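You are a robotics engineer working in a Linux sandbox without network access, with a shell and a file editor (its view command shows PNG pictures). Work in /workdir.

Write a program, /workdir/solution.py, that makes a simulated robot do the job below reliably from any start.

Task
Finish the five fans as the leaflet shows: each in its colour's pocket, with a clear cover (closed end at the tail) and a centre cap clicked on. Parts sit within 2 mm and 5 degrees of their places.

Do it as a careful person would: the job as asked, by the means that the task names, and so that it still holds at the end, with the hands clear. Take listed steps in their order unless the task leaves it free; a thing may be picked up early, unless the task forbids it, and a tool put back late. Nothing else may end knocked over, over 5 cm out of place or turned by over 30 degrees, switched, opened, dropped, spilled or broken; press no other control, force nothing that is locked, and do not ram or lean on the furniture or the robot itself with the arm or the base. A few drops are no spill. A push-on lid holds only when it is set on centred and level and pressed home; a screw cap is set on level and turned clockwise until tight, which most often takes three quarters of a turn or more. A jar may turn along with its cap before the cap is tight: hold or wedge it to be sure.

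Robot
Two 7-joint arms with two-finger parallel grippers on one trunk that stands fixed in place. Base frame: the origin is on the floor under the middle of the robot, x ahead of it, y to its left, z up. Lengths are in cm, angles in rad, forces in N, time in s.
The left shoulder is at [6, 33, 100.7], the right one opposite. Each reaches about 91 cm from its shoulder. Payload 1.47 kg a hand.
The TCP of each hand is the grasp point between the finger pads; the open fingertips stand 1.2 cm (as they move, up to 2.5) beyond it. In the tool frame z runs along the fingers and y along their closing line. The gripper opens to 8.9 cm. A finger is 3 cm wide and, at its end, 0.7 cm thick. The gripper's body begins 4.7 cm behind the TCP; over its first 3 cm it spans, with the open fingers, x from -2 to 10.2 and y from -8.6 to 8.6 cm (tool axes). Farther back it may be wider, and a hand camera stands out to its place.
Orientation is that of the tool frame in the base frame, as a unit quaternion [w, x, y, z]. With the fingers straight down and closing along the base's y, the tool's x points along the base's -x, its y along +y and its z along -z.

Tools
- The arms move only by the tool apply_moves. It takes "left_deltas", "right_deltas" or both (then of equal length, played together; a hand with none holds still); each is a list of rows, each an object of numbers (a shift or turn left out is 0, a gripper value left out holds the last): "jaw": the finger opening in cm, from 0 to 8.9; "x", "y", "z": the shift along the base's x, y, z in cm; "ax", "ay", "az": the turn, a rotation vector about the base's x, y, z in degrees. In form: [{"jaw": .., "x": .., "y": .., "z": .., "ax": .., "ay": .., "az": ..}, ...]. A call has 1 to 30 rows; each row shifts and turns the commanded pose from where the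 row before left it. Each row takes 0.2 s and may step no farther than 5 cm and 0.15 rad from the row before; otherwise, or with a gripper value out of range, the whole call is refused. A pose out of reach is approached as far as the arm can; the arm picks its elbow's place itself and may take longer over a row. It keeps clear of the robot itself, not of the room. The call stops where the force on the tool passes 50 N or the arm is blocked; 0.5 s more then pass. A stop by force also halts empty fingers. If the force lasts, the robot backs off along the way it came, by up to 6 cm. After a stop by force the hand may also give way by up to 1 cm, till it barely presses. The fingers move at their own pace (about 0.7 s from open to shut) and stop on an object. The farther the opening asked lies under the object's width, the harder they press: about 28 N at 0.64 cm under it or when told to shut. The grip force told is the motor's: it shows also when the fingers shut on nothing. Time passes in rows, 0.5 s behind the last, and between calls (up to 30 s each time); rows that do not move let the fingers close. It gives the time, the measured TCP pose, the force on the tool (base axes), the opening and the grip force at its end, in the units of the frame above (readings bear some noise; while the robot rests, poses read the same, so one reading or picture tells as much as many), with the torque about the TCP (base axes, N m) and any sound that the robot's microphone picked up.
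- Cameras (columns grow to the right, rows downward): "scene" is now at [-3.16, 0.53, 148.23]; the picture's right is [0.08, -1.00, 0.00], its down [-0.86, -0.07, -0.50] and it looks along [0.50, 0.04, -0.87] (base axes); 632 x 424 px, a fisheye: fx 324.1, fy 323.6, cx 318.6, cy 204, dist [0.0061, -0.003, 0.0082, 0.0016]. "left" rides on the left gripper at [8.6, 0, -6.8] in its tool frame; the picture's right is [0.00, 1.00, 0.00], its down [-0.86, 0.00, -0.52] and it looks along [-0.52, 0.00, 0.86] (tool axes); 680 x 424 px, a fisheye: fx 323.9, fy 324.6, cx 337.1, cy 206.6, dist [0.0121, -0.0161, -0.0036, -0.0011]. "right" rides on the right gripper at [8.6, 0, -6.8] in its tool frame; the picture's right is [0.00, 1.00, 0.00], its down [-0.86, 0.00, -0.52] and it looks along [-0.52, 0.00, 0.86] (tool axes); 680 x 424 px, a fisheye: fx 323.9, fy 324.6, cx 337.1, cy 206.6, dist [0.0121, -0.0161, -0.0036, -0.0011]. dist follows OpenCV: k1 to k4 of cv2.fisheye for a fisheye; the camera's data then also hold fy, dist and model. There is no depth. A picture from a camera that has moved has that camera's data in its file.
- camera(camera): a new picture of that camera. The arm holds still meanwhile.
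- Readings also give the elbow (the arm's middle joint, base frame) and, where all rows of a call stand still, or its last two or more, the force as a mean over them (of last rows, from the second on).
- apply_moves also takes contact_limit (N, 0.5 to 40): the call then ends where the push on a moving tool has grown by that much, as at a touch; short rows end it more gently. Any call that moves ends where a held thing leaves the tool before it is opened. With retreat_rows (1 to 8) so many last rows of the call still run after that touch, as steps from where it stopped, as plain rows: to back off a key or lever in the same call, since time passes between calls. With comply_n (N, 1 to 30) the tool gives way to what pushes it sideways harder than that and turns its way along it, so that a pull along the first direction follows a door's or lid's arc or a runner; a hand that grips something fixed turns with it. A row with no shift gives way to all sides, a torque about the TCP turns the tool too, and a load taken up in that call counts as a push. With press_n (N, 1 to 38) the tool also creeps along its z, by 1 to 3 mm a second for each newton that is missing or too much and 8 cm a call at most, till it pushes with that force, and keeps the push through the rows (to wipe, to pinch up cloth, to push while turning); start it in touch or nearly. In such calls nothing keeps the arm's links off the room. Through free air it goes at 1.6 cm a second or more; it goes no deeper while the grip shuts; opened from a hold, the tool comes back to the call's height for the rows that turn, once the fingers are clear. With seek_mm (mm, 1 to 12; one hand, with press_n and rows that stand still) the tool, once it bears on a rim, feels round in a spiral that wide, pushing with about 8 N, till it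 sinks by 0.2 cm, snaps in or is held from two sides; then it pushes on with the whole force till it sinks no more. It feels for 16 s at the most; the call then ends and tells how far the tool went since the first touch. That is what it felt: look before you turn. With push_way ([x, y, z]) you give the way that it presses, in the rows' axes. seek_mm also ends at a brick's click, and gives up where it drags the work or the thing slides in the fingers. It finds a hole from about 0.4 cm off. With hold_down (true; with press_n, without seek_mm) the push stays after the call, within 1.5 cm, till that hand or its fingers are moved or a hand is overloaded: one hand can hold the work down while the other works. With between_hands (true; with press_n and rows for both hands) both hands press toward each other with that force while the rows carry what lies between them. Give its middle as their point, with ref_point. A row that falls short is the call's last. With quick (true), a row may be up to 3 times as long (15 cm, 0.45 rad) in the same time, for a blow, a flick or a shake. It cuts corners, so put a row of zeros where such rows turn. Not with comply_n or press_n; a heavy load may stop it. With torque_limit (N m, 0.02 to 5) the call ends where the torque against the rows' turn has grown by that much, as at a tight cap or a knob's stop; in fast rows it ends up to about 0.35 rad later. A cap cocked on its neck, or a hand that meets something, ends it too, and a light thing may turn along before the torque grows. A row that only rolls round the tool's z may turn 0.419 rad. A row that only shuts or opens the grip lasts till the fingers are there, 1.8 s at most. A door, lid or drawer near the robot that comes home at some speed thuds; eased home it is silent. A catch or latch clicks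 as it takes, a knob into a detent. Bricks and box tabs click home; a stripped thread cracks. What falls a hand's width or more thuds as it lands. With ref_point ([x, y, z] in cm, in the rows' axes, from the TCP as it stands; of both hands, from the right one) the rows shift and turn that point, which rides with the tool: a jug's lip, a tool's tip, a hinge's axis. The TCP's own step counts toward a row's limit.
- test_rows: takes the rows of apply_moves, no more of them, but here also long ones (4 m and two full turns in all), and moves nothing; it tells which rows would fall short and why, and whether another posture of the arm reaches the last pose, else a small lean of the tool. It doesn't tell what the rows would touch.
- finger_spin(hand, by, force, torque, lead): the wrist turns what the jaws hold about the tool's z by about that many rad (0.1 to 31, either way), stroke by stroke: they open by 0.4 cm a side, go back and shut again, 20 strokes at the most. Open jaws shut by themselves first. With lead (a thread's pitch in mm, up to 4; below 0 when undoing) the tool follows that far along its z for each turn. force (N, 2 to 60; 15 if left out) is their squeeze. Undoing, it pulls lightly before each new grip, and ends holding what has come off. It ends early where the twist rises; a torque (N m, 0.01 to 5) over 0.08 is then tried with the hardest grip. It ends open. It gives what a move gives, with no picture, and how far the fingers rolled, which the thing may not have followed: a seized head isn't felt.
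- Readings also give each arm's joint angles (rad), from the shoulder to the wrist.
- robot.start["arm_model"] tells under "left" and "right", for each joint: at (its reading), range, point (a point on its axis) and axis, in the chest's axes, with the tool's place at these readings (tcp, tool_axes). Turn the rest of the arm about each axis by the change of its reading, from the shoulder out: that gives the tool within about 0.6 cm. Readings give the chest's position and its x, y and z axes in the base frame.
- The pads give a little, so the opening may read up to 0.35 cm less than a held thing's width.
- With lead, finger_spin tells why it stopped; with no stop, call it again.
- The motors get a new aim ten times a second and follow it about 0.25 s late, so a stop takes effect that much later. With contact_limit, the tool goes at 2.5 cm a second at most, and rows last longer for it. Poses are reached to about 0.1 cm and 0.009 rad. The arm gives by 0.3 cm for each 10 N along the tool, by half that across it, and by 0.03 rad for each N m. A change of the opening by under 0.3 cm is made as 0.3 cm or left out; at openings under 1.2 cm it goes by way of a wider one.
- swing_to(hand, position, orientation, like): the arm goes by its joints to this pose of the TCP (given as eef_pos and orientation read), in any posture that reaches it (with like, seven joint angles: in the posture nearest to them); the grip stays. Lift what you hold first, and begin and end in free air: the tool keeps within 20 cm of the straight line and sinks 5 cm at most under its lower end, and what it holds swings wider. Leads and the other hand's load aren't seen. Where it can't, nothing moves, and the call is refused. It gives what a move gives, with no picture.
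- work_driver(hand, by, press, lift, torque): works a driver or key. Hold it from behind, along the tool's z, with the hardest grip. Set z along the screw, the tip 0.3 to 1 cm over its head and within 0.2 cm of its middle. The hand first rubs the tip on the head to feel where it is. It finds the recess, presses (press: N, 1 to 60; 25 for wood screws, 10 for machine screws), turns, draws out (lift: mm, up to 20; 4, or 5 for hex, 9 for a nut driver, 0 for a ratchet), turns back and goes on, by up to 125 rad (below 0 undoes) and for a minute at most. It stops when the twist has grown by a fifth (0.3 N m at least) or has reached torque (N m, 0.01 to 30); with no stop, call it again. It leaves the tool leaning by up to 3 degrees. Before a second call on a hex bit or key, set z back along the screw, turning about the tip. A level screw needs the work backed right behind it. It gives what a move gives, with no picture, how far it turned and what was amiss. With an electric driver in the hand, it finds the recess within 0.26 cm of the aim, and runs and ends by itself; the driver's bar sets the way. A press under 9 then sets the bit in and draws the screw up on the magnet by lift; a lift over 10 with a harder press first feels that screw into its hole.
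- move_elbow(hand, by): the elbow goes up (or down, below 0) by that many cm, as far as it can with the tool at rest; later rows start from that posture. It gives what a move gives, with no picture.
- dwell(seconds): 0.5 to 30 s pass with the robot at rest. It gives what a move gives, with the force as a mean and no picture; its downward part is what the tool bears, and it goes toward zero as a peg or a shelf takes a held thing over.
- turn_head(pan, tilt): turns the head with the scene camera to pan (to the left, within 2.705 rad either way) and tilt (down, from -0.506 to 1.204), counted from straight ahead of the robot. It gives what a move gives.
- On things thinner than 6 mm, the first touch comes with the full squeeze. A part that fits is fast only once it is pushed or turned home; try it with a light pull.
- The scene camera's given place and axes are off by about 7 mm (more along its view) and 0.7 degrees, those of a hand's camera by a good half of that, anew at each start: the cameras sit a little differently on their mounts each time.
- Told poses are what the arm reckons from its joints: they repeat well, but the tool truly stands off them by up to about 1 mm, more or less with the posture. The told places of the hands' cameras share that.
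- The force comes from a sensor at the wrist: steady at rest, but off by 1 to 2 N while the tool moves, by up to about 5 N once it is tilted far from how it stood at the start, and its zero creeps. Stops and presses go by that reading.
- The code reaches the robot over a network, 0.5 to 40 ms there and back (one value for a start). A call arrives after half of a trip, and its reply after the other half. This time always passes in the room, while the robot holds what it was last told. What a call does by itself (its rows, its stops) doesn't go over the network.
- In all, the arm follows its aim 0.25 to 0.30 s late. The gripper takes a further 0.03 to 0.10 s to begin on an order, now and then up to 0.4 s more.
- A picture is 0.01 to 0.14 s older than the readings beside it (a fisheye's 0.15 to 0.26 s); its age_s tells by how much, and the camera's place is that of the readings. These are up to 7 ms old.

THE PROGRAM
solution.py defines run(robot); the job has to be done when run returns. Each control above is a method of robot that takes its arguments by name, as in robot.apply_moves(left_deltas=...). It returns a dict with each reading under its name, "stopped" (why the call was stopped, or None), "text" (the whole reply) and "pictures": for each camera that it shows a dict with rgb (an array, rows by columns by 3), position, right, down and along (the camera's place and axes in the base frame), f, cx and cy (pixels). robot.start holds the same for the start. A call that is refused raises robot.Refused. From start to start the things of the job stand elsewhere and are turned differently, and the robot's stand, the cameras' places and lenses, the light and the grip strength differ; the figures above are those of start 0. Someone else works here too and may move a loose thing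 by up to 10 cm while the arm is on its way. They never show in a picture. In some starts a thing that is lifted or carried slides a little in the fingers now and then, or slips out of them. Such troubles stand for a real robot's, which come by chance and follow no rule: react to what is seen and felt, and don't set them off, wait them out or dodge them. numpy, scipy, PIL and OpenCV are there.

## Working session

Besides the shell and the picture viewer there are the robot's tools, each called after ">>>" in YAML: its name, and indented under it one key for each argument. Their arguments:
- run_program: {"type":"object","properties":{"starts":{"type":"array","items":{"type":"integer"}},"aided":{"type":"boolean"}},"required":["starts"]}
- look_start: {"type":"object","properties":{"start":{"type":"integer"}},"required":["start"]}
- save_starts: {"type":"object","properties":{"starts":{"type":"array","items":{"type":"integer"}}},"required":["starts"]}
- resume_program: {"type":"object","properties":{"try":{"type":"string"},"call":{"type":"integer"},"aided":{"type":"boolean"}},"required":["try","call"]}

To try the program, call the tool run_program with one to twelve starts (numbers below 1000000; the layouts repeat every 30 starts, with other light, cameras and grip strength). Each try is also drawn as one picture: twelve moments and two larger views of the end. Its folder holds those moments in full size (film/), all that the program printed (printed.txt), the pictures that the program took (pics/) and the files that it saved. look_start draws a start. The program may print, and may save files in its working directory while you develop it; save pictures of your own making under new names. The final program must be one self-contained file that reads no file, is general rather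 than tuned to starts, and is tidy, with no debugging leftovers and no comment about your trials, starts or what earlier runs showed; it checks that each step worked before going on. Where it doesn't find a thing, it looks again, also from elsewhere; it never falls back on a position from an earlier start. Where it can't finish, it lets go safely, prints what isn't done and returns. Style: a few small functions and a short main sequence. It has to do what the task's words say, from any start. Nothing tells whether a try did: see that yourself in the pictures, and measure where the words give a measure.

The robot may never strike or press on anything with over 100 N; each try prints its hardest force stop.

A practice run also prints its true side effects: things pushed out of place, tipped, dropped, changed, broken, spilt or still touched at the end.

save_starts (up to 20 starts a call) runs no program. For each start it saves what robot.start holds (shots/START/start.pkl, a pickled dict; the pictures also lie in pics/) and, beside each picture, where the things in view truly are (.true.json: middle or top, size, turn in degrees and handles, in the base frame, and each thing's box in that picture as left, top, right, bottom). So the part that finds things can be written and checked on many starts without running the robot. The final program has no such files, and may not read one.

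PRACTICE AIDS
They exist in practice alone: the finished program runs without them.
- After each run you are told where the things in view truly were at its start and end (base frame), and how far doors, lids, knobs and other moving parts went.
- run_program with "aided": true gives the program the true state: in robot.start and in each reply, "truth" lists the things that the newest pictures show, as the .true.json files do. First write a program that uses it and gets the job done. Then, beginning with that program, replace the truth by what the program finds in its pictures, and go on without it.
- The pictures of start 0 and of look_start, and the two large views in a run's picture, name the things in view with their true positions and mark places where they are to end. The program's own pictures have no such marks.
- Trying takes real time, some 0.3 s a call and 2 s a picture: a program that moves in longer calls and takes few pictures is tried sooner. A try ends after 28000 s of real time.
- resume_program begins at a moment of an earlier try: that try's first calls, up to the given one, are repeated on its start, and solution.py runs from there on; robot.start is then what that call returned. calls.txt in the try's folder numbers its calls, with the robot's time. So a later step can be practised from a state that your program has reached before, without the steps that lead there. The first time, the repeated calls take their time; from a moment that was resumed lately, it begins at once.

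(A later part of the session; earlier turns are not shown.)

>>> run_program:
  starts: [132,133,134,135,136,137,138,139,140,141,142,143]
  aided: true

```text
start 132: the program ran to its end; ended at 904 s after 627 calls; force stops 0; side effects: none; picture: runs/041_start132/film.png
truly, at the start (base frame, cm): unfinished fan middle [94.5, 38.6, 77.4], turned 138.0 degrees; unfinished fan middle [48.5, 25.7, 77.4], turned -75.0 degrees; unfinished fan middle [71.1, 27.9, 77.4], turned -91.0 degrees; unfinished fan middle [62.2, 38.0, 77.4], turned 106.0 degrees; unfinished fan middle [55.5, 51.6, 77.4], turned -77.0 degrees; handle cover middle [54.3, -28.1, 75.0], turned 3.0 degrees; centre cap middle [35.6, -21.7, 74.4], turned -53.0 degrees; handle cover middle [60.3, -28.1, 75.0], turned -2.0 degrees; centre cap middle [68.5, -47.1, 74.4], turned 160.0 degrees; handle cover middle [66.3, -28.1, 75.0], turned 1.0 degrees; centre cap middle [76.7, -43.1, 74.4], turned 127.0 degrees; handle cover middle [72.3, -28.1, 75.0], turned -4.0 degrees; centre cap middle [74.4, -37.0, 74.8], turned 38.0 degrees; handle cover middle [78.3, -28.1, 75.0], turned 2.0 degrees; centre cap middle [83.7, -40.0, 74.4], turned 87.0 degrees
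truly, at the end (base frame, cm): unfinished fan middle [63.7, 17.0, 78.4], turned -90.0 degrees; unfinished fan middle [63.7, 9.5, 78.4], turned -90.0 degrees; unfinished fan middle [63.6, 2.0, 78.4], turned -90.0 degrees; unfinished fan middle [63.5, -5.5, 78.4], turned -90.0 degrees; unfinished fan middle [63.7, -13.0, 78.4], turned -90.0 degrees; handle cover middle [60.9, 17.0, 78.1], turned -90.0 degrees; centre cap middle [68.4, 17.0, 81.7], turned -54.0 degrees; handle cover middle [60.9, 9.5, 78.1], turned -90.0 degrees; handle cover middle [60.9, 2.0, 78.1], turned -90.0 degrees; centre cap middle [68.2, -5.5, 81.7], turned 128.0 degrees; handle cover middle [60.8, -5.5, 78.1], turned -90.0 degrees; centre cap middle [68.3, 2.0, 81.7], turned 117.0 degrees; handle cover middle [60.9, -13.0, 78.1], turned -90.0 degrees; centre cap middle [68.4, -13.0, 81.7], turned 107.0 degrees; push button middle [54.8, 66.0, 74.4], turned -90.0 degrees; guard badge middle [61.3, 66.0, 74.5], turned -90.0 degrees

start 133: the program ran to its end; ended at 911 s after 644 calls; force stops 0; side effects: none; picture: runs/041_start133/film.png
truly, at the start (base frame, cm): unfinished fan middle [85.3, 36.9, 77.4], turned 102.0 degrees; unfinished fan middle [51.9, 22.3, 77.4], turned -86.0 degrees; unfinished fan middle [73.6, 26.5, 77.4], turned -82.0 degrees; unfinished fan middle [50.9, 33.6, 77.4], turned -101.0 degrees; unfinished fan middle [74.1, 46.4, 77.4], turned 99.0 degrees; handle cover middle [49.3, -33.1, 75.0], turned 3.0 degrees; centre cap middle [36.0, -41.2, 74.4], turned -7.0 degrees; handle cover middle [54.9, -31.9, 75.0], turned 177.0 degrees; centre cap middle [51.4, -45.6, 74.4], turned 89.0 degrees; handle cover middle [61.3, -33.1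, 75.0], turned 1.0 degrees; centre cap middle [58.8, -52.6, 74.4], turned 30.0 degrees; handle cover middle [67.3, -33.1, 75.0], turned -4.0 degrees; centre cap middle [78.9, -45.2, 74.4], turned 45.0 degrees; handle cover middle [73.3, -33.1, 75.0], turned 2.0 degrees; centre cap middle [89.2, -27.3, 74.4], turned -20.0 degrees; flat parts tray middle [61.3, -35.2, 74.4], turned -90.0 degrees
truly, at the end (base frame, cm): unfinished fan middle [58.7, 12.0, 78.4], turned -90.0 degrees; unfinished fan middle [58.7, 4.5, 78.4], turned -90.0 degrees; unfinished fan middle [58.6, -3.0, 78.4], turned -90.0 degrees; unfinished fan middle [58.7, -10.6, 78.4], turned -90.0 degrees; unfinished fan middle [58.6, -18.0, 78.4], turned -90.0 degrees; handle cover middle [55.9, 12.0, 78.1], turned -90.0 degrees; centre cap middle [63.4, 12.0, 81.7], turned 0.0 degrees; handle cover middle [55.9, 4.5, 78.1], turned -90.0 degrees; centre cap middle [63.4, 4.6, 81.7], turned -149.0 degrees; handle cover middle [55.8, -3.0, 78.1], turned -90.0 degrees; centre cap middle [63.3, -3.0, 81.7], turned 37.0 degrees; handle cover middle [55.9, -10.6, 78.1], turned -90.0 degrees; centre cap middle [63.4, -10.6, 81.7], turned 55.0 degrees; handle cover middle [55.9, -18.0, 78.1], turned -90.0 degrees; centre cap middle [63.3, -17.9, 81.7], turned -76.0 degrees; guard badge middle [56.3, 61.0, 74.5], turned -90.0 degrees

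start 134: the program ran to its end; ended at 831 s after 601 calls; force stops 0; side effects: none; picture: runs/041_start134/film.png
truly, at the start (base frame, cm): unfinished fan middle [76.7, 41.4, 77.4], turned -108.0 degrees; unfinished fan middle [49.4, 32.3, 77.4], turned -87.0 degrees; unfinished fan middle [71.6, 32.1, 77.4], turned -92.0 degrees; unfinished fan middle [47.2, 39.5, 77.4], turned -90.0 degrees; unfinished fan middle [49.8, 54.1, 77.4], turned -127.0 degrees; handle cover middle [49.3, -23.1, 75.0], turned 3.0 degrees; centre cap middle [42.9, -35.1, 74.4], turned 161.0 degrees; handle cover middle [55.3, -23.1, 75.0], turned -2.0 degrees; centre cap middle [53.8, -32.5, 74.8], turned 178.0 degrees; handle cover middle [61.3, -23.1, 75.0], turned 1.0 degrees; centre cap middle [72.3, -40.4, 74.4], turned 23.0 degrees; handle cover middle [67.3, -23.1, 75.0], turned -4.0 degrees; centre cap middle [69.4, -30.9, 74.8], turned -86.0 degrees; handle cover middle [85.0, -21.9, 74.6], turned -13.0 degrees; centre cap middle [88.3, -30.4, 74.4], turned -37.0 degrees; fan finishing leaflet middle [85.7, 7.0, 87.3], turned -90.0 degrees
truly, at the end (base frame, cm): unfinished fan middle [58.7, 22.0, 78.4], turned -90.0 degrees; unfinished fan middle [58.7, 14.5, 78.4], turned -90.0 degrees; unfinished fan middle [58.7, 7.0, 78.4], turned -89.0 degrees; unfinished fan middle [58.7, -0.5, 78.4], turned -89.0 degrees; unfinished fan middle [58.7, -8.0, 78.4], turned -89.0 degrees; handle cover middle [55.9, 22.0, 78.1], turned -90.0 degrees; centre cap middle [63.4, 22.0, 81.7], turned -163.0 degrees; handle cover middle [55.9, 14.5, 78.1], turned -90.0 degrees; handle cover middle [55.9, 7.0, 78.1], turned -89.0 degrees; centre cap middle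 [63.4, -0.4, 81.7], turned 24.0 degrees; handle cover middle [55.9, -0.5, 78.1], turned -89.0 degrees; centre cap middle [63.4, 7.1, 81.7], turned -57.0 degrees; handle cover middle [55.9, -8.0, 78.1], turned -89.0 degrees; centre cap middle [63.4, -7.9, 81.7], turned -12.0 degrees; push button middle [49.8, 71.0, 74.4], turned -90.0 degrees; guard badge middle [56.3, 71.0, 74.5], turned -90.0 degrees

start 135: the program ran to its end; ended at 1062 s after 753 calls; force stops 0; side effects: none; picture: runs/041_start135/film.png
truly, at the start (base frame, cm): unfinished fan middle [83.2, 38.8, 77.4], turned 64.0 degrees; unfinished fan middle [55.4, 27.8, 77.4], turned -93.0 degrees; unfinished fan middle [78.6, 29.1, 77.4], turned -90.0 degrees; unfinished fan middle [64.2, 39.1, 77.4], turned -61.0 degrees; unfinished fan middle [66.9, 49.6, 77.4], turned 86.0 degrees; handle cover middle [54.3, -28.1, 75.0], turned 3.0 degrees; centre cap middle [42.6, -41.8, 74.4], turned -79.0 degrees; handle cover middle [60.3, -28.1, 75.0], turned -2.0 degrees; centre cap middle [58.7, -45.5, 74.4], turned -126.0 degrees; handle cover middle [66.4, -27.2, 75.0], turned 4.0 degrees; centre cap middle [66.3, -36.2, 74.8], turned -90.0 degrees; handle cover middle [74.9, -27.8, 75.0], turned -93.0 degrees; centre cap middle [64.0, -43.5, 74.4], turned 170.0 degrees; handle cover middle [87.7, -27.5, 74.6], turned -38.0 degrees; centre cap middle [78.6, -46.7, 74.4], turned -130.0 degrees
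truly, at the end (base frame, cm): unfinished fan middle [63.7, 17.0, 78.4], turned -90.0 degrees; unfinished fan middle [63.7, 9.5, 78.4], turned -90.0 degrees; unfinished fan middle [63.7, 2.0, 78.4], turned -90.0 degrees; unfinished fan middle [63.6, -5.5, 78.4], turned -89.0 degrees; unfinished fan middle [63.7, -12.9, 78.4], turned -90.0 degrees; handle cover middle [60.9, 17.0, 78.1], turned -90.0 degrees; centre cap middle [68.4, 17.0, 81.7], turned 169.0 degrees; handle cover middle [60.9, 9.5, 78.1], turned -90.0 degrees; handle cover middle [60.9, 2.0, 78.1], turned -90.0 degrees; centre cap middle [68.3, -5.4, 81.7], turned -45.0 degrees; handle cover middle [60.9, -5.5, 78.1], turned -89.0 degrees; centre cap middle [68.4, 2.0, 81.7], turned -169.0 degrees; handle cover middle [60.9, -13.0, 78.1], turned -90.0 degrees; centre cap middle [68.4, -12.9, 81.7], turned -125.0 degrees; guard badge middle [61.3, 66.0, 74.5], turned -90.0 degrees; rechargeable cell middle [56.4, 76.5, 75.8], turned 180.0 degrees
Setback: the fan is not where it should be.
Setback: the part slipped out of the fingers.
Setback: the part slipped out of the fingers.
Setback: the part slipped out of the fingers.

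start 136: the program ran to its end; ended at 1163 s after 810 calls; force stops 0; side effects: none; picture: runs/041_start136/film.png
truly, at the start (base frame, cm): unfinished fan middle [86.9, 38.2, 77.4], turned 118.0 degrees; unfinished fan middle [54.3, 28.3, 77.4], turned -68.0 degrees; unfinished fan middle [71.6, 27.7, 77.4], turned -89.0 degrees; unfinished fan middle [49.6, 42.3, 77.4], turned 89.0 degrees; unfinished fan middle [77.9, 50.8, 77.4], turned 92.0 degrees; handle cover middle [54.3, -28.1, 75.0], turned 3.0 degrees; centre cap middle [51.1, -44.0, 74.4], turned -131.0 degrees; handle cover middle [59.9, -33.3, 75.0], turned -1.0 degrees; centre cap middle [59.7, -49.3, 74.4], turned 101.0 degrees; handle cover middle [66.3, -28.1, 75.0], turned 1.0 degrees; centre cap middle [67.4, -44.4, 74.4], turned -147.0 degrees; handle cover middle [72.3, -28.1, 75.0], turned -4.0 degrees; centre cap middle [70.5, -49.4, 74.4], turned -126.0 degrees; handle cover middle [78.3, -28.1, 75.0], turned 2.0 degrees; centre cap middle [92.5, -30.5, 74.4], turned 109.0 degrees; flat parts tray middle [66.3, -30.2, 74.4], turned -90.0 degrees
truly, at the end (base frame, cm): unfinished fan middle [63.7, 17.0, 78.4], turned -90.0 degrees; unfinished fan middle [63.7, 9.5, 78.4], turned -90.0 degrees; unfinished fan middle [63.7, 2.0, 78.4], turned -90.0 degrees; unfinished fan middle [63.7, -5.5, 78.4], turned -90.0 degrees; unfinished fan middle [63.7, -13.0, 78.4], turned -89.0 degrees; handle cover middle [60.9, 17.0, 78.1], turned -90.0 degrees; handle cover middle [60.9, 9.5, 78.1], turned -90.0 degrees; handle cover middle [60.9, 2.0, 78.1], turned -90.0 degrees; centre cap middle [68.4, 2.0, 81.7], turned -127.0 degrees; handle cover middle [60.9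, -5.5, 78.1], turned -89.0 degrees; centre cap middle [68.4, -5.5, 81.7], turned -121.0 degrees; handle cover middle [60.9, -13.0, 78.1], turned -90.0 degrees; centre cap middle [68.4, -13.0, 81.7], turned 100.0 degrees; guard badge middle [61.3, 66.0, 74.5], turned -90.0 degrees; rechargeable cell middle [56.4, 76.5, 75.8], turned 180.0 degrees; cell rest middle [58.8, 76.5, 74.9], turned -90.0 degrees
Setback: the part slipped out of the fingers.
Setback: the part slipped out of the fingers.

start 137: the program ran to its end; ended at 1019 s after 720 calls; force stops 0; side effects: none; picture: runs/041_start137/film.png
truly, at the start (base frame, cm): unfinished fan middle [87.3, 34.6, 77.4], turned 61.0 degrees; unfinished fan middle [52.4, 21.6, 77.4], turned -87.0 degrees; unfinished fan middle [81.8, 23.4, 77.4], turned -94.0 degrees; unfinished fan middle [61.6, 30.4, 77.4], turned -89.0 degrees; unfinished fan middle [59.6, 41.3, 77.4], turned -115.0 degrees; handle cover middle [43.5, -24.7, 74.6], turned 126.0 degrees; centre cap middle [43.7, -39.4, 74.4], turned 65.0 degrees; handle cover middle [58.9, -31.4, 75.0], turned 33.0 degrees; centre cap middle [64.5, -48.3, 74.4], turned -121.0 degrees; handle cover middle [66.3, -33.1, 75.0], turned 1.0 degrees; centre cap middle [64.0, -41.4, 74.8], turned -105.0 degrees; handle cover middle [72.3, -33.1, 75.0], turned -4.0 degrees; centre cap middle [71.6, -42.1, 74.8], turned -163.0 degrees; handle cover middle [78.3, -33.1, 75.0], turned 2.0 degrees; centre cap middle [88.7, -42.5, 74.4], turned -103.0 degrees
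truly, at the end (base frame, cm): unfinished fan middle [63.6, 12.0, 78.4], turned -90.0 degrees; unfinished fan middle [63.7, 4.5, 78.4], turned -89.0 degrees; unfinished fan middle [63.6, -3.0, 78.4], turned -90.0 degrees; unfinished fan middle [63.7, -10.5, 78.4], turned -90.0 degrees; unfinished fan middle [63.7, -18.0, 78.4], turned -90.0 degrees; handle cover middle [60.8, 12.0, 78.1], turned -90.0 degrees; centre cap middle [68.3, 12.0, 81.7], turned 115.0 degrees; handle cover middle [60.9, 4.5, 78.1], turned -90.0 degrees; centre cap middle [68.3, -3.0, 81.7], turned -117.0 degrees; handle cover middle [60.9, -3.0, 78.1], turned -90.0 degrees; handle cover middle [60.9, -10.5, 78.1], turned -90.0 degrees; centre cap middle [68.4, -10.5, 81.7], turned -103.0 degrees; handle cover middle [60.9, -18.0, 78.1], turned -90.0 degrees; centre cap middle [68.4, -18.0, 81.7], turned -85.0 degrees; guard badge middle [61.3, 61.0, 74.5], turned -90.0 degrees; rechargeable cell middle [56.4, 71.5, 75.8], turned 180.0 degrees
Setback: the part slipped out of the fingers.
Setback: the cover does not lie down.

start 138: the program ran to its end; ended at 987 s after 662 calls; force stops 0; side effects: none; picture: runs/041_start138/film.png
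truly, at the start (base frame, cm): unfinished fan middle [72.4, 42.7, 77.4], turned -92.0 degrees; unfinished fan middle [52.3, 32.7, 77.4], turned -93.0 degrees; unfinished fan middle [74.7, 30.5, 77.4], turned -104.0 degrees; unfinished fan middle [48.8, 41.6, 77.4], turned -97.0 degrees; unfinished fan middle [75.0, 53.9, 77.4], turned 83.0 degrees; handle cover middle [46.3, -22.7, 75.0], turned 5.0 degrees; centre cap middle [29.9, -25.5, 74.4], turned -174.0 degrees; handle cover middle [52.3, -22.5, 75.0], turned 0.0 degrees; centre cap middle [61.9, -43.3, 74.4], turned -60.0 degrees; handle cover middle [58.3, -22.3, 75.0], turned 3.0 degrees; centre cap middle [57.2, -35.0, 74.4], turned 160.0 degrees; handle cover middle [64.3, -22.0, 75.0], turned -2.0 degrees; centre cap middle [62.1, -30.8, 74.8], turned 3.0 degrees; handle cover middle [71.4, -19.8, 75.0], turned -177.0 degrees; centre cap middle [67.8, -42.3, 74.4], turned -133.0 degrees; flat parts tray middle [58.3, -24.3, 74.4], turned -88.0 degrees
truly, at the end (base frame, cm): unfinished fan middle [58.7, 22.0, 78.4], turned -90.0 degrees; unfinished fan middle [58.7, 14.5, 78.4], turned -90.0 degrees; unfinished fan middle [58.7, 7.0, 78.4], turned -89.0 degrees; unfinished fan middle [58.7, -0.5, 78.4], turned -89.0 degrees; unfinished fan middle [58.7, -8.0, 78.4], turned -90.0 degrees; handle cover middle [55.9, 22.0, 78.1], turned -90.0 degrees; centre cap middle [63.4, 22.0, 81.7], turned -174.0 degrees; handle cover middle [55.9, 14.5, 78.1], turned -90.0 degrees; centre cap middle [63.4, 7.1, 81.7], turned -57.0 degrees; handle cover middle [55.9, 7.0, 78.1], turned -89.0 degrees; handle cover middle [55.9, -0.5, 78.1], turned -89.0 degrees; centre cap middle [63.4, -0.4, 81.7], turned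 69.0 degrees; handle cover middle [55.9, -8.0, 78.1], turned -90.0 degrees; centre cap middle [63.4, -7.9, 81.7], turned -132.0 degrees; push button middle [49.8, 71.0, 74.4], turned -90.0 degrees; guard badge middle [56.3, 71.0, 74.5], turned -90.0 degrees
Setback: the fan does not sit in its pocket.

start 139: the program ran to its end; ended at 989 s after 682 calls; force stops 0; side effects: none; picture: runs/041_start139/film.png
truly, at the start (base frame, cm): unfinished fan middle [83.1, 35.7, 77.4], turned -82.0 degrees; unfinished fan middle [54.6, 26.0, 77.4], turned -74.0 degrees; unfinished fan middle [75.4, 27.0, 77.4], turned 92.0 degrees; unfinished fan middle [52.6, 35.2, 77.4], turned -88.0 degrees; unfinished fan middle [73.3, 47.3, 77.4], turned -83.0 degrees; handle cover middle [54.3, -28.1, 75.0], turned 3.0 degrees; centre cap middle [59.0, -48.2, 74.4], turned 67.0 degrees; handle cover middle [60.3, -28.1, 75.0], turned -2.0 degrees; centre cap middle [60.3, -36.2, 74.8], turned -90.0 degrees; handle cover middle [66.3, -28.1, 75.0], turned 1.0 degrees; centre cap middle [64.3, -41.5, 74.4], turned -117.0 degrees; handle cover middle [72.3, -28.1, 75.0], turned -4.0 degrees; centre cap middle [74.4, -47.2, 74.4], turned -69.0 degrees; handle cover middle [91.8, -28.1, 74.6], turned -14.0 degrees; centre cap middle [78.6, -40.7, 74.4], turned -1.0 degrees; flat parts tray middle [66.3, -30.2, 74.4], turned -90.0 degrees
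truly, at the end (base frame, cm): unfinished fan middle [63.7, 17.0, 78.4], turned -90.0 degrees; unfinished fan middle [63.7, 9.5, 78.4], turned -90.0 degrees; unfinished fan middle [63.7, 2.0, 78.4], turned -90.0 degrees; unfinished fan middle [63.7, -5.5, 78.4], turned -90.0 degrees; unfinished fan middle [63.7, -13.0, 78.4], turned -90.0 degrees; handle cover middle [60.9, 17.0, 78.1], turned -90.0 degrees; handle cover middle [60.9, 9.5, 78.1], turned -90.0 degrees; handle cover middle [60.9, 2.0, 78.1], turned -90.0 degrees; centre cap middle [68.4, 2.0, 81.7], turned -91.0 degrees; handle cover middle [60.9, -5.5, 78.1], turned -90.0 degrees; centre cap middle [68.4, -5.4, 81.7], turned -69.0 degrees; handle cover middle [60.9, -13.0, 78.1], turned -90.0 degrees; centre cap middle [68.4, -13.1, 81.7], turned 99.0 degrees; guard badge middle [61.3, 66.0, 74.5], turned -90.0 degrees; rechargeable cell middle [56.4, 76.5, 75.8], turned 180.0 degrees; cell rest middle [58.8, 76.5, 74.9], turned -90.0 degrees
Setback: the cover is not where it should be.
Setback: the fingers did not close on the cap.

start 140: the program ran to its end; ended at 897 s after 613 calls; force stops 0; side effects: none; picture: runs/041_start140/film.png
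truly, at the start (base frame, cm): unfinished fan middle [78.7, 46.2, 77.4], turned -94.0 degrees; unfinished fan middle [51.3, 37.1, 77.4], turned -90.0 degrees; unfinished fan middle [76.6, 37.1, 77.4], turned -92.0 degrees; unfinished fan middle [55.4, 44.2, 77.4], turned -93.0 degrees; unfinished fan middle [69.9, 56.4, 77.4], turned -100.0 degrees; handle cover middle [54.3, -18.1, 75.0], turned 3.0 degrees; centre cap middle [38.9, -26.9, 74.4], turned 53.0 degrees; handle cover middle [60.3, -18.1, 75.0], turned -2.0 degrees; centre cap middle [55.9, -27.1, 74.8], turned -145.0 degrees; handle cover middle [66.3, -18.1, 75.0], turned 1.0 degrees; centre cap middle [54.9, -36.8, 74.4], turned -127.0 degrees; handle cover middle [72.3, -18.1, 75.0], turned -4.0 degrees; centre cap middle [66.7, -35.8, 74.4], turned 52.0 degrees; handle cover middle [78.3, -18.1, 75.0], turned 2.0 degrees; centre cap middle [85.6, -31.3, 74.4], turned 170.0 degrees
truly, at the end (base frame, cm): unfinished fan middle [63.7, 27.0, 78.4], turned -91.0 degrees; unfinished fan middle [63.7, 19.5, 78.4], turned -89.0 degrees; unfinished fan middle [63.6, 12.0, 78.4], turned -90.0 degrees; unfinished fan middle [63.7, 4.5, 78.4], turned -90.0 degrees; unfinished fan middle [63.6, -3.0, 78.4], turned -90.0 degrees; handle cover middle [60.9, 27.0, 78.1], turned -91.0 degrees; centre cap middle [68.4, 26.9, 81.7], turned 53.0 degrees; handle cover middle [60.9, 19.5, 78.1], turned -89.0 degrees; centre cap middle [68.3, 12.0, 81.7], turned -127.0 degrees; handle cover middle [60.8, 12.0, 78.1], turned -90.0 degrees; centre cap middle [68.4, 19.6, 81.7], turned -82.0 degrees; handle cover middle [60.9, 4.5, 78.1], turned -89.0 degrees; handle cover middle [60.8, -3.0, 78.1], turned -90.0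 degrees; centre cap middle [68.3, -3.1, 81.7], turned -166.0 degrees; guard badge middle [61.3, 76.0, 74.5], turned -90.0 degrees
Setback: the cap is not where it should be.

start 141: the program ran to its end; ended at 979 s after 692 calls; force stops 0; side effects: none; picture: runs/041_start141/film.png
truly, at the start (base frame, cm): unfinished fan middle [79.8, 40.4, 77.4], turned -91.0 degrees; unfinished fan middle [54.8, 32.3, 77.4], turned -88.0 degrees; unfinished fan middle [74.2, 33.0, 77.4], turned -93.0 degrees; unfinished fan middle [46.1, 42.8, 77.4], turned -85.0 degrees; unfinished fan middle [72.6, 52.8, 77.4], turned -88.0 degrees; handle cover middle [49.3, -23.1, 75.0], turned 3.0 degrees; centre cap middle [37.3, -18.7, 74.4], turned 32.0 degrees; handle cover middle [55.3, -23.1, 75.0], turned -2.0 degrees; centre cap middle [55.4, -38.2, 74.4], turned -84.0 degrees; handle cover middle [61.3, -23.1, 75.0], turned 1.0 degrees; centre cap middle [62.6, -40.7, 74.4], turned -153.0 degrees; handle cover middle [67.3, -23.1, 75.0], turned -4.0 degrees; centre cap middle [67.3, -31.2, 74.8], turned -90.0 degrees; handle cover middle [73.3, -23.1, 75.0], turned 2.0 degrees; centre cap middle [76.9, -38.4, 74.4], turned 41.0 degrees; fan finishing leaflet middle [85.7, 7.0, 87.3], turned -90.0 degrees
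truly, at the end (base frame, cm): unfinished fan middle [58.7, 22.0, 78.4], turned -91.0 degrees; unfinished fan middle [58.7, 14.5, 78.4], turned -90.0 degrees; unfinished fan middle [58.7, 7.0, 78.4], turned -89.0 degrees; unfinished fan middle [58.7, -0.5, 78.4], turned -90.0 degrees; unfinished fan middle [58.7, -8.0, 78.4], turned -90.0 degrees; handle cover middle [55.9, 22.0, 78.1], turned -91.0 degrees; centre cap middle [63.4, 21.9, 81.7], turned 33.0 degrees; handle cover middle [55.9, 14.5, 78.1], turned -90.0 degrees; handle cover middle [55.9, 7.0, 78.1], turned -89.0 degrees; handle cover middle [55.9, -0.5, 78.1], turned -90.0 degrees; centre cap middle [63.4, -0.4, 81.7], turned -45.0 degrees; handle cover middle [55.9, -8.0, 78.1], turned -90.0 degrees; centre cap middle [63.4, -8.0, 81.7], turned 41.0 degrees; push button middle [49.8, 71.0, 74.4], turned -90.0 degrees; guard badge middle [56.3, 71.0, 74.5], turned -90.0 degrees; rechargeable cell middle [51.4, 81.5, 75.8], turned 180.0 degrees
Setback: the fan is not where it should be.
Setback: the part slipped out of the fingers.
Setback: the part slipped out of the fingers.

start 142: the program ran to its end; ended at 866 s after 597 calls; force stops 0; side effects: none; picture: runs/041_start142/film.png
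truly, at the start (base frame, cm): unfinished fan middle [78.5, 36.4, 77.4], turned 97.0 degrees; unfinished fan middle [56.0, 27.4, 77.4], turned -92.0 degrees; unfinished fan middle [77.5, 28.2, 77.4], turned -93.0 degrees; unfinished fan middle [51.5, 36.0, 77.4], turned -99.0 degrees; unfinished fan middle [58.9, 44.8, 77.4], turned 83.0 degrees; handle cover middle [54.9, -28.6, 75.0], turned 3.0 degrees; centre cap middle [36.0, -23.6, 74.4], turned -134.0 degrees; handle cover middle [60.9, -28.6, 75.0], turned -2.0 degrees; centre cap middle [61.3, -38.3, 74.8], turned -84.0 degrees; handle cover middle [66.9, -28.6, 75.0], turned 1.0 degrees; centre cap middle [56.4, -43.3, 74.4], turned -73.0 degrees; handle cover middle [72.9, -28.6, 75.0], turned -4.0 degrees; centre cap middle [66.2, -44.9, 74.4], turned 44.0 degrees; handle cover middle [78.6, -29.6, 75.0], turned -178.0 degrees; centre cap middle [74.8, -37.6, 74.8], turned 123.0 degrees
truly, at the end (base frame, cm): unfinished fan middle [63.7, 17.0, 78.4], turned -90.0 degrees; unfinished fan middle [63.7, 9.5, 78.4], turned -90.0 degrees; unfinished fan middle [63.7, 2.0, 78.4], turned -90.0 degrees; unfinished fan middle [63.7, -5.5, 78.4], turned -90.0 degrees; unfinished fan middle [63.7, -13.0, 78.4], turned -90.0 degrees; handle cover middle [60.9, 17.0, 78.1], turned -90.0 degrees; centre cap middle [68.4, 17.0, 81.7], turned -135.0 degrees; handle cover middle [60.9, 9.5, 78.1], turned -90.0 degrees; centre cap middle [68.4, 2.0, 81.7], turned 23.0 degrees; handle cover middle [60.9, 2.0, 78.1], turned -90.0 degrees; handle cover middle [60.9, -5.5, 78.1], turned -90.0 degrees; centre cap middle [68.4, -5.5, 81.8], turned 44.0 degrees; handle cover middle [60.9, -13.0, 78.1], turned -90.0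 degrees; centre cap middle [68.4, -13.0, 81.7], turned -157.0 degrees; push button middle [54.8, 66.0, 74.4], turned -90.0 degrees; guard badge middle [61.3, 66.0, 74.5], turned -90.0 degrees

start 143: the program ran to its end; ended at 830 s after 582 calls; force stops 0; side effects: none; picture: runs/041_start143/film.png
truly, at the start (base frame, cm): unfinished fan middle [71.5, 47.8, 77.4], turned -64.0 degrees; unfinished fan middle [52.8, 37.8, 77.4], turned -88.0 degrees; unfinished fan middle [76.6, 37.7, 77.4], turned -92.0 degrees; unfinished fan middle [53.1, 49.5, 77.4], turned -75.0 degrees; unfinished fan middle [66.5, 60.0, 77.4], turned -82.0 degrees; handle cover middle [49.3, -18.1, 75.0], turned 3.0 degrees; centre cap middle [40.0, -27.8, 74.4], turned -88.0 degrees; handle cover middle [55.3, -18.1, 75.0], turned -2.0 degrees; centre cap middle [57.2, -35.5, 74.4], turned -160.0 degrees; handle cover middle [61.3, -18.1, 75.0], turned 1.0 degrees; centre cap middle [63.5, -36.1, 74.4], turned -161.0 degrees; handle cover middle [67.3, -18.1, 75.0], turned -4.0 degrees; centre cap middle [71.6, -34.2, 74.4], turned 113.0 degrees; handle cover middle [86.4, -16.5, 74.6], turned -69.0 degrees; centre cap middle [87.8, -25.2, 74.4], turned -41.0 degrees; fan finishing leaflet middle [85.7, 12.0, 87.3], turned -90.0 degrees
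truly, at the end (base frame, cm): unfinished fan middle [58.7, 27.0, 78.4], turned -90.0 degrees; unfinished fan middle [58.7, 19.6, 78.4], turned -90.0 degrees; unfinished fan middle [58.7, 12.1, 78.4], turned -90.0 degrees; unfinished fan middle [58.7, 4.5, 78.4], turned -89.0 degrees; unfinished fan middle [58.7, -3.0, 78.4], turned -90.0 degrees; handle cover middle [55.9, 27.0, 78.1], turned -90.0 degrees; centre cap middle [63.4, 27.0, 81.7], turned -83.0 degrees; handle cover middle [55.9, 19.5, 78.1], turned -90.0 degrees; handle cover middle [55.9, 12.0, 78.1], turned -90.0 degrees; handle cover middle [55.9, 4.5, 78.1], turned -89.0 degrees; centre cap middle [63.4, 4.6, 81.7], turned 117.0 degrees; handle cover middle [55.9, -3.0, 78.1], turned -90.0 degrees; centre cap middle [63.4, -3.0, 81.7], turned -23.0 degrees; push button middle [49.8, 76.0, 74.4], turned -90.0 degrees; guard badge middle [56.3, 76.0, 74.5], turned -90.0 degrees
```

```bash
cd /workdir; ls; ls runs | tail -20; cat build.sh
```

```text
build.sh
dev
pics
runs
shots
solution.py
src
start0
v
036_start120
036_start123
036_start125
036_start126
037_start124
038_start128
039_start128
040_start128
041_start132
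041_start133
041_start134
041_start135
041_start136
041_start137
041_start138
041_start139
041_start140
041_start141
041_start142
041_start143
#!/bin/bash
cd /workdir
if [ "$1" = final ]; then cat src/[a-y]_*.py | grep -v '#D$' > solution.py; else cat src/*.py > solution.py; fi
python3 -c "import ast;ast.parse(open('solution.py').read())" && wc -l solution.py
```

```bash
cd /workdir; for d in runs/041_start*; do echo "== $d"; grep -c PLACED $d/notes.txt; grep -iE "setback|swing missed|ground|not |slip" $d/notes.txt | head -12; done
```

```text
== runs/041_start132
15
[251 380] ground 0.50 True
[297 444] ground 0.43 True
[338 502] ground 0.39 True
[380 560] ground 0.47 True
[421 618] ground 0.35 True
[448 654] ground 0.45 True
[473 691] ground 0.40 True
[504 734] ground 0.23 True
[539 781] ground 0.25 True
[571 828] ground 0.25 True
[603 870] ground 0.30 True
== runs/041_start133
15
[273 403] ground 0.39 True
[310 453] ground 0.39 True
[350 508] ground 0.44 True
[391 563] ground 0.38 True
[433 621] ground 0.50 True
[466 668] ground 0.29 True
[499 710] ground 0.24 True
[530 755] ground 0.24 True
[564 802] ground 0.29 True
[598 848] ground 0.11 True
[619 877] ground 0.28 True
== runs/041_start134
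15
[224 309] ground 0.52 True
[268 371] ground 0.39 True
[308 427] ground 0.41 True
[350 484] ground 0.40 True
[393 545] ground 0.46 True
[421 581] ground 0.38 True
[453 628] ground 0.34 True
[485 671] ground 0.27 True
[517 716] ground 0.22 True
[543 751] ground 0.21 True
[577 798] ground 0.33 True
== runs/041_start135
15
[84 123] SETBACK the fan is not where it should be
[130 188] SETBACK the part slipped out of the fingers
[186 267] SETBACK the part slipped out of the fingers
[330 498] ground 0.31 True
[373 556] ground 0.48 True
[409 603] ground 0.22 True
[415 610] SETBACK the part slipped out of the fingers
[447 652] ground 0.45 True
[495 720] ground 0.46 True
[540 780] ground 0.42 True
[580 832] ground 0.41 True
[606 868] ground 0.24 True
== runs/041_start136
15
[328 511] ground 0.51 True
[374 572] ground 0.44 True
[381 582] SETBACK the part slipped out of the fingers
[415 624] ground 0.56 True
[448 666] ground 0.42 True
[490 728] ground 0.40 True
[495 733] SETBACK the part slipped out of the fingers
[531 781] ground 0.32 True
[576 845] ground 0.48 True
[606 881] ground 0.38 True
[635 922] ground 0.32 True
[669 969] ground 0.29 True
== runs/041_start137
15
[146 210] SETBACK the part slipped out of the fingers
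[273 402] ground 0.36 True
[328 484] ground 0.44 True
[342 504] SETBACK the cover does not lie down
[381 555] ground 0.37 True
[423 614] ground 0.39 True
[464 670] ground 0.44 True
[506 727] ground 0.21 True
[533 761] ground 0.41 True
[564 803] ground 0.31 True
[597 848] ground 0.34 True
[630 895] ground 0.32 True
== runs/041_start138
15
[131 218] SETBACK the fan does not sit in its pocket
[280 464] ground 0.48 True
[330 534] ground 0.38 True
[373 594] ground 0.46 True
[411 647] ground 0.36 True
[453 705] ground 0.37 True
[484 745] ground 0.50 True
[508 775] ground 0.35 True
[540 818] ground 0.27 True
[571 863] ground 0.16 True
[605 910] ground 0.23 True
[637 952] ground 0.26 True
== runs/041_start139
15
[241 376] ground 0.37 True
[286 440] ground 0.45 True
[335 511] ground 0.43 True
[377 570] ground 0.48 True
[419 632] ground 0.80 False
[440 660] SETBACK the cover is not where it should be
[470 698] ground 0.47 True
[503 746] ground 0.23 True
[538 793] ground 0.31 True
[571 842] ground 0.20 True
[573 844] SETBACK the fingers did not close on the cap
[597 877] ground 0.25 True
== runs/041_start140
15
[226 359] ground 0.53 True
[261 408] ground 0.52 True
[305 469] ground 0.49 True
[348 528] ground 0.49 True
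[383 573] ground 0.26 True
[412 615] ground 0.58 True
[442 657] ground 0.29 True
[469 692] ground 0.31 True
[500 738] SETBACK the cap is not where it should be
[526 777] ground 0.23 True
[558 823] ground 0.29 True
[590 865] ground 0.30 True
== runs/041_start141
15
[177 248] SETBACK the fan is not where it should be
[261 395] ground 0.41 True
[306 457] ground 0.43 True
[348 517] ground 0.41 True
[393 578] ground 0.40 True
[434 634] ground 0.45 True
[443 645] SETBACK the part slipped out of the fingers
[476 688] ground 0.50 True
[480 691] SETBACK the part slipped out of the fingers
[515 742] ground 0.43 True
[542 777] ground 0.35 True
[573 819] ground 0.30 True
== runs/041_start142
15
[244 390] ground 0.52 True
[287 450] ground 0.42 True
[329 506] ground 0.45 True
[363 550] ground 0.55 True
[398 596] ground 0.51 True
[426 630] ground 0.38 True
[456 674] ground 0.17 True
[481 708] ground 0.28 True
[515 756] ground 0.31 True
[547 799] ground 0.30 True
[573 833] ground 0.26 True
== runs/041_start143
15
[229 352] ground 0.50 True
[271 410] ground 0.36 True
[312 466] ground 0.34 True
[355 528] ground 0.40 True
[400 586] ground 0.29 True
[429 631] ground 0.33 True
[462 675] ground 0.23 True
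[494 715] ground 0.18 True
[522 749] ground 0.16 True
[556 794] ground 0.21 True
```

```bash
cd /workdir; grep -n -B14 -A14 "does not sit" runs/041_start138/notes.txt | cut -c1-220; echo ======; grep -n -B12 -A10 "did not close" runs/041_start139/notes.txt | cut -c1-220; echo =====; grep -n -B12 -A8 "does not lie" runs/041_start137/notes.txt | cut -c1-220
```

```text
35-[105 170] fan at [-0.08, 0.12, -0.2, 1.35, 0.77, 0.22]
36-[109 174] refit 0.92 fan [-0.07, 0.07, -0.06, 0.71, 0.03, 0.1] true [-0.0, -0.01, 0.04, 0.16]
37-[109 174] PLACED fan 3
38-[109 174] PLAN fan left [57.03, 32.5, 73.99, -2.83] -> [63.22, 14.56, 75.0, -0.05, 0.0] [-5.72, 0.0, 3.77, 0.0, -10.0, -0.0]
39-[114 179] refit 0.99 fan [-0.1, -0.06, -0.02, -0.07, 0.12, 0.0] true [0.07, 0.01, 0.03, -0.1]
40-[115 183] down -0.09
41-[117 184] refit 0.86 fan [-0.01, -0.01, 0.01, 0.02, 0.06, 0.0] true [0.07, 0.02, 0.02, -0.12]
42-[118 184] down 0.06
43-[119 186] closed 2.66 0.00 -0.02
44-[124 190] refit 0.99 fan [-0.01, -0.05, 0.07, 0.04, 0.91, 0.02] true [0.2, -0.01, 0.02, -0.27]
45-[124 190] refit 0.64 fixture [0.06, -0.04, 0.02, 0.15, 0.02, 0.0] 
46-[126 197] fan at [-0.05, -0.07, 0.41, 0.06, -0.13, -0.0]
47-[127 215] fan at [0.08, -0.14, -0.01, -0.37, -1.04, 0.39]
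48-[131 218] refit 0.86 fan [-0.1, -0.22, 0.08, -0.51, -0.19, 2.67] true [0.04, -0.1, 0.1, 0.41] tilt 5
49:[131 218] SETBACK the fan does not sit in its pocket
50-[144 233] found 0.96 fan [63.27, 14.6, 74.97, 0.33, -0.11, 0.02] true [0.03, -0.1, 0.03, -0.33]
51-[144 233] hue [0.59, 0.02, 0.47, 0.39, 0.37]
52-[144 233] PLAN fan left [63.27, 14.6, 75.0, 0.33] -> [63.22, 14.56, 75.0, -0.05, 0.0] [-5.72, 0.0, 3.77, 0.0, -10.0, -0.0]
53-[149 245] refit 0.96 fan [-0.03, -0.0, -0.03, -0.02, 0.03, -0.01] true [0.05, -0.09, 0.03, -0.31]
54-[150 249] down -0.05
55-[152 250] refit 0.82 fan [0.01, -0.0, 0.01, 0.05, 0.02, 0.01] true [0.05, -0.09, 0.03, -0.36]
56-[153 250] down 0.07
57-[154 252] closed 2.74 0.03 -0.08
58-[158 255] refit 0.98 fan [-0.14, -0.03, 0.04, -0.0, 0.99, 0.01] true [0.19, -0.02, 0.07, 0.1]
59-[158 255] refit 0.65 fixture [0.05, -0.03, 0.03, 0.17, 0.02, 0.01] 
60-[160 261] fan at [-0.02, 0.07, 0.44, 0.32, -0.16, -0.16]
61-[161 279] fan at [0.01, -0.27, -0.09, -2.36, -0.51, -0.46]
62-[165 283] refit 0.94 fan [-0.05, -0.05, -0.07, -0.49, 0.1, 0.31] true [0.09, -0.06, 0.04, -0.63]
63-[165 283] PLACED fan 1
======
240-[556 821] touch [0.02, 0.03, 0.13, 0.02, 0.03, 0.11]
241-[557 823] press 22 False [69.0, 9.92, 85.0]
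242-[558 825]    >> apply_moves None ['heard: snap']
243-[558 825] press 30 True [69.15, 10.04, 85.01]
244-[559 826] PLACED cap 1
245-[559 826] PLAN cap right [64.29, -41.41, 74.0, -85.03] -> [68.3, 2.02, 81.19, 20.0, -0.0] [-0.34, 0.0, 2.97, 0.0, -10.0, -0.0]
246-[566 835] refit 1.00 cap [-0.03, -0.0, -0.01, -0.0, -0.01, 0.0] true [0.12, 0.01, -0.04]
247-[567 838] down 0.04
248-[569 838] refit 0.55 cap [-0.27, -0.01, -0.0, -0.0, -0.0, -0.0] true [4.57, -8.47, -0.04]
249-[570 839] down -0.09
250-[571 842] ground 0.20 True
251-[573 844] closed 1.50 0.06 0.25
252:[573 844] SETBACK the fingers did not close on the cap
253-[575 847] by way of home [0.05, 0.45, -0.15, 1.71, -0.13, 0.96, 1.47]
254-[587 864] found 1.00 cap [56.18, -46.31, 73.96, -0.01, 0.0, -0.0] true [0.02, -0.09, -0.01]
255-[587 864] PLAN cap right [56.18, -46.31, 74.0, -0.01] -> [68.3, 2.02, 81.19, 20.0, -0.0] [-0.34, 0.0, 2.97, 0.0, -10.0, -0.0]
256-[592 871] refit 0.91 cap [-0.02, -0.02, -0.01, -0.0, -0.0, -0.0] true [0.03, -0.07, -0.04]
257-[593 873] down 0.01
258-[595 874] refit 1.00 cap [-0.03, 0.0, -0.02, -0.0, -0.01, -0.0] true [0.07, -0.08, -0.02]
259-[596 875] down -0.05
260-[597 877] ground 0.25 True
261-[599 880] closed 2.41 0.03 0.20
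262-[607 888] refit 0.96 fan [0.08, -0.04, -0.05, 0.0, 0.0, 0.0] true [0.02, 0.02, 0.06, 0.0]
=====
126-[318 469] ends cover [58.82, -31.31, 74.47, 122.61, -0.1, 0.01] true [-0.11, -0.02, -0.07, 0.39]
127-[318 469] PLAN cover right [58.82, -31.31, 74.47, 122.61] -> [60.9, 4.54, 77.5, 0.0, 0.0] [-0.39, 0.0, 2.99, 0.0, -10.0, -0.0]
128-[323 476] refit 0.98 cover [-0.09, -0.02, -0.03, 0.22, -0.09, 0.0] true [-0.03, 0.0, -0.04, 0.17]
129-[324 478] down -0.06
130-[326 479] refit 0.98 cover [-0.0, 0.01, -0.02, -0.08, -0.1, -0.0] true [-0.03, -0.0, -0.02, 0.26]
131-[327 480] down 0.00
132-[328 484] ground 0.44 True
133-[330 485] closed 3.26 0.07 0.33
134-[339 497] refit 0.60 cover [-0.15, 0.13, -0.01, -0.19, -0.03, -0.01] true [0.24, -0.14, -0.3, 0.19] tilt 7
135-[339 497] refit 1.00 fan [0.03, 0.06, -0.07, -0.0, -0.0, -0.0] true [-0.03, -0.1, 0.07, -0.0]
136-[341 502] lower [0, 0] -0.05 [0.0, 0.04, 0.2, 0.26, 0.24, -0.02]
137-[342 504] level 0.54 [-0.29, 0.03, 0.63, 0.26, 2.86, -0.05]
138:[342 504] SETBACK the cover does not lie down
139-[362 530] found 0.97 cover [56.59, 20.94, 74.09, 0.11, -0.03, -0.02] true [0.01, -0.04, -0.09, -0.11]
140-[371 542] side 0.98 cover [56.6, 20.93, 74.02, 0.24, 0.0, -0.04] true [0.0, -0.03, -0.02, -0.24]
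141-[371 542] refit 0.98 cover [0.01, 0.0, -0.0, 0.0, 0.1, -0.02] true [-0.01, -0.03, -0.02, -0.24]
142-[371 542] wall 1 0.74 [19.36, -0.41, 19.58] 159.25 121.52 393.55 -0.16
143-[371 542] ends cover [56.61, 20.93, 74.02, 0.24, 0.1, -0.06] true [-0.01, -0.03, -0.02, -0.24]
144-[371 542] PLAN cover left [56.61, 20.93, 74.02, 0.24] -> [60.9, 4.54, 77.5, 0.0, 0.0] [-0.39, 0.0, 2.99, 0.0, -10.0, -0.0]
145-[376 548] refit 0.96 cover [-0.08, -0.01, -0.01, -0.03, -0.06, 0.0] true [0.07, -0.03, -0.0, -0.21]
146-[377 551] down 0.07
```

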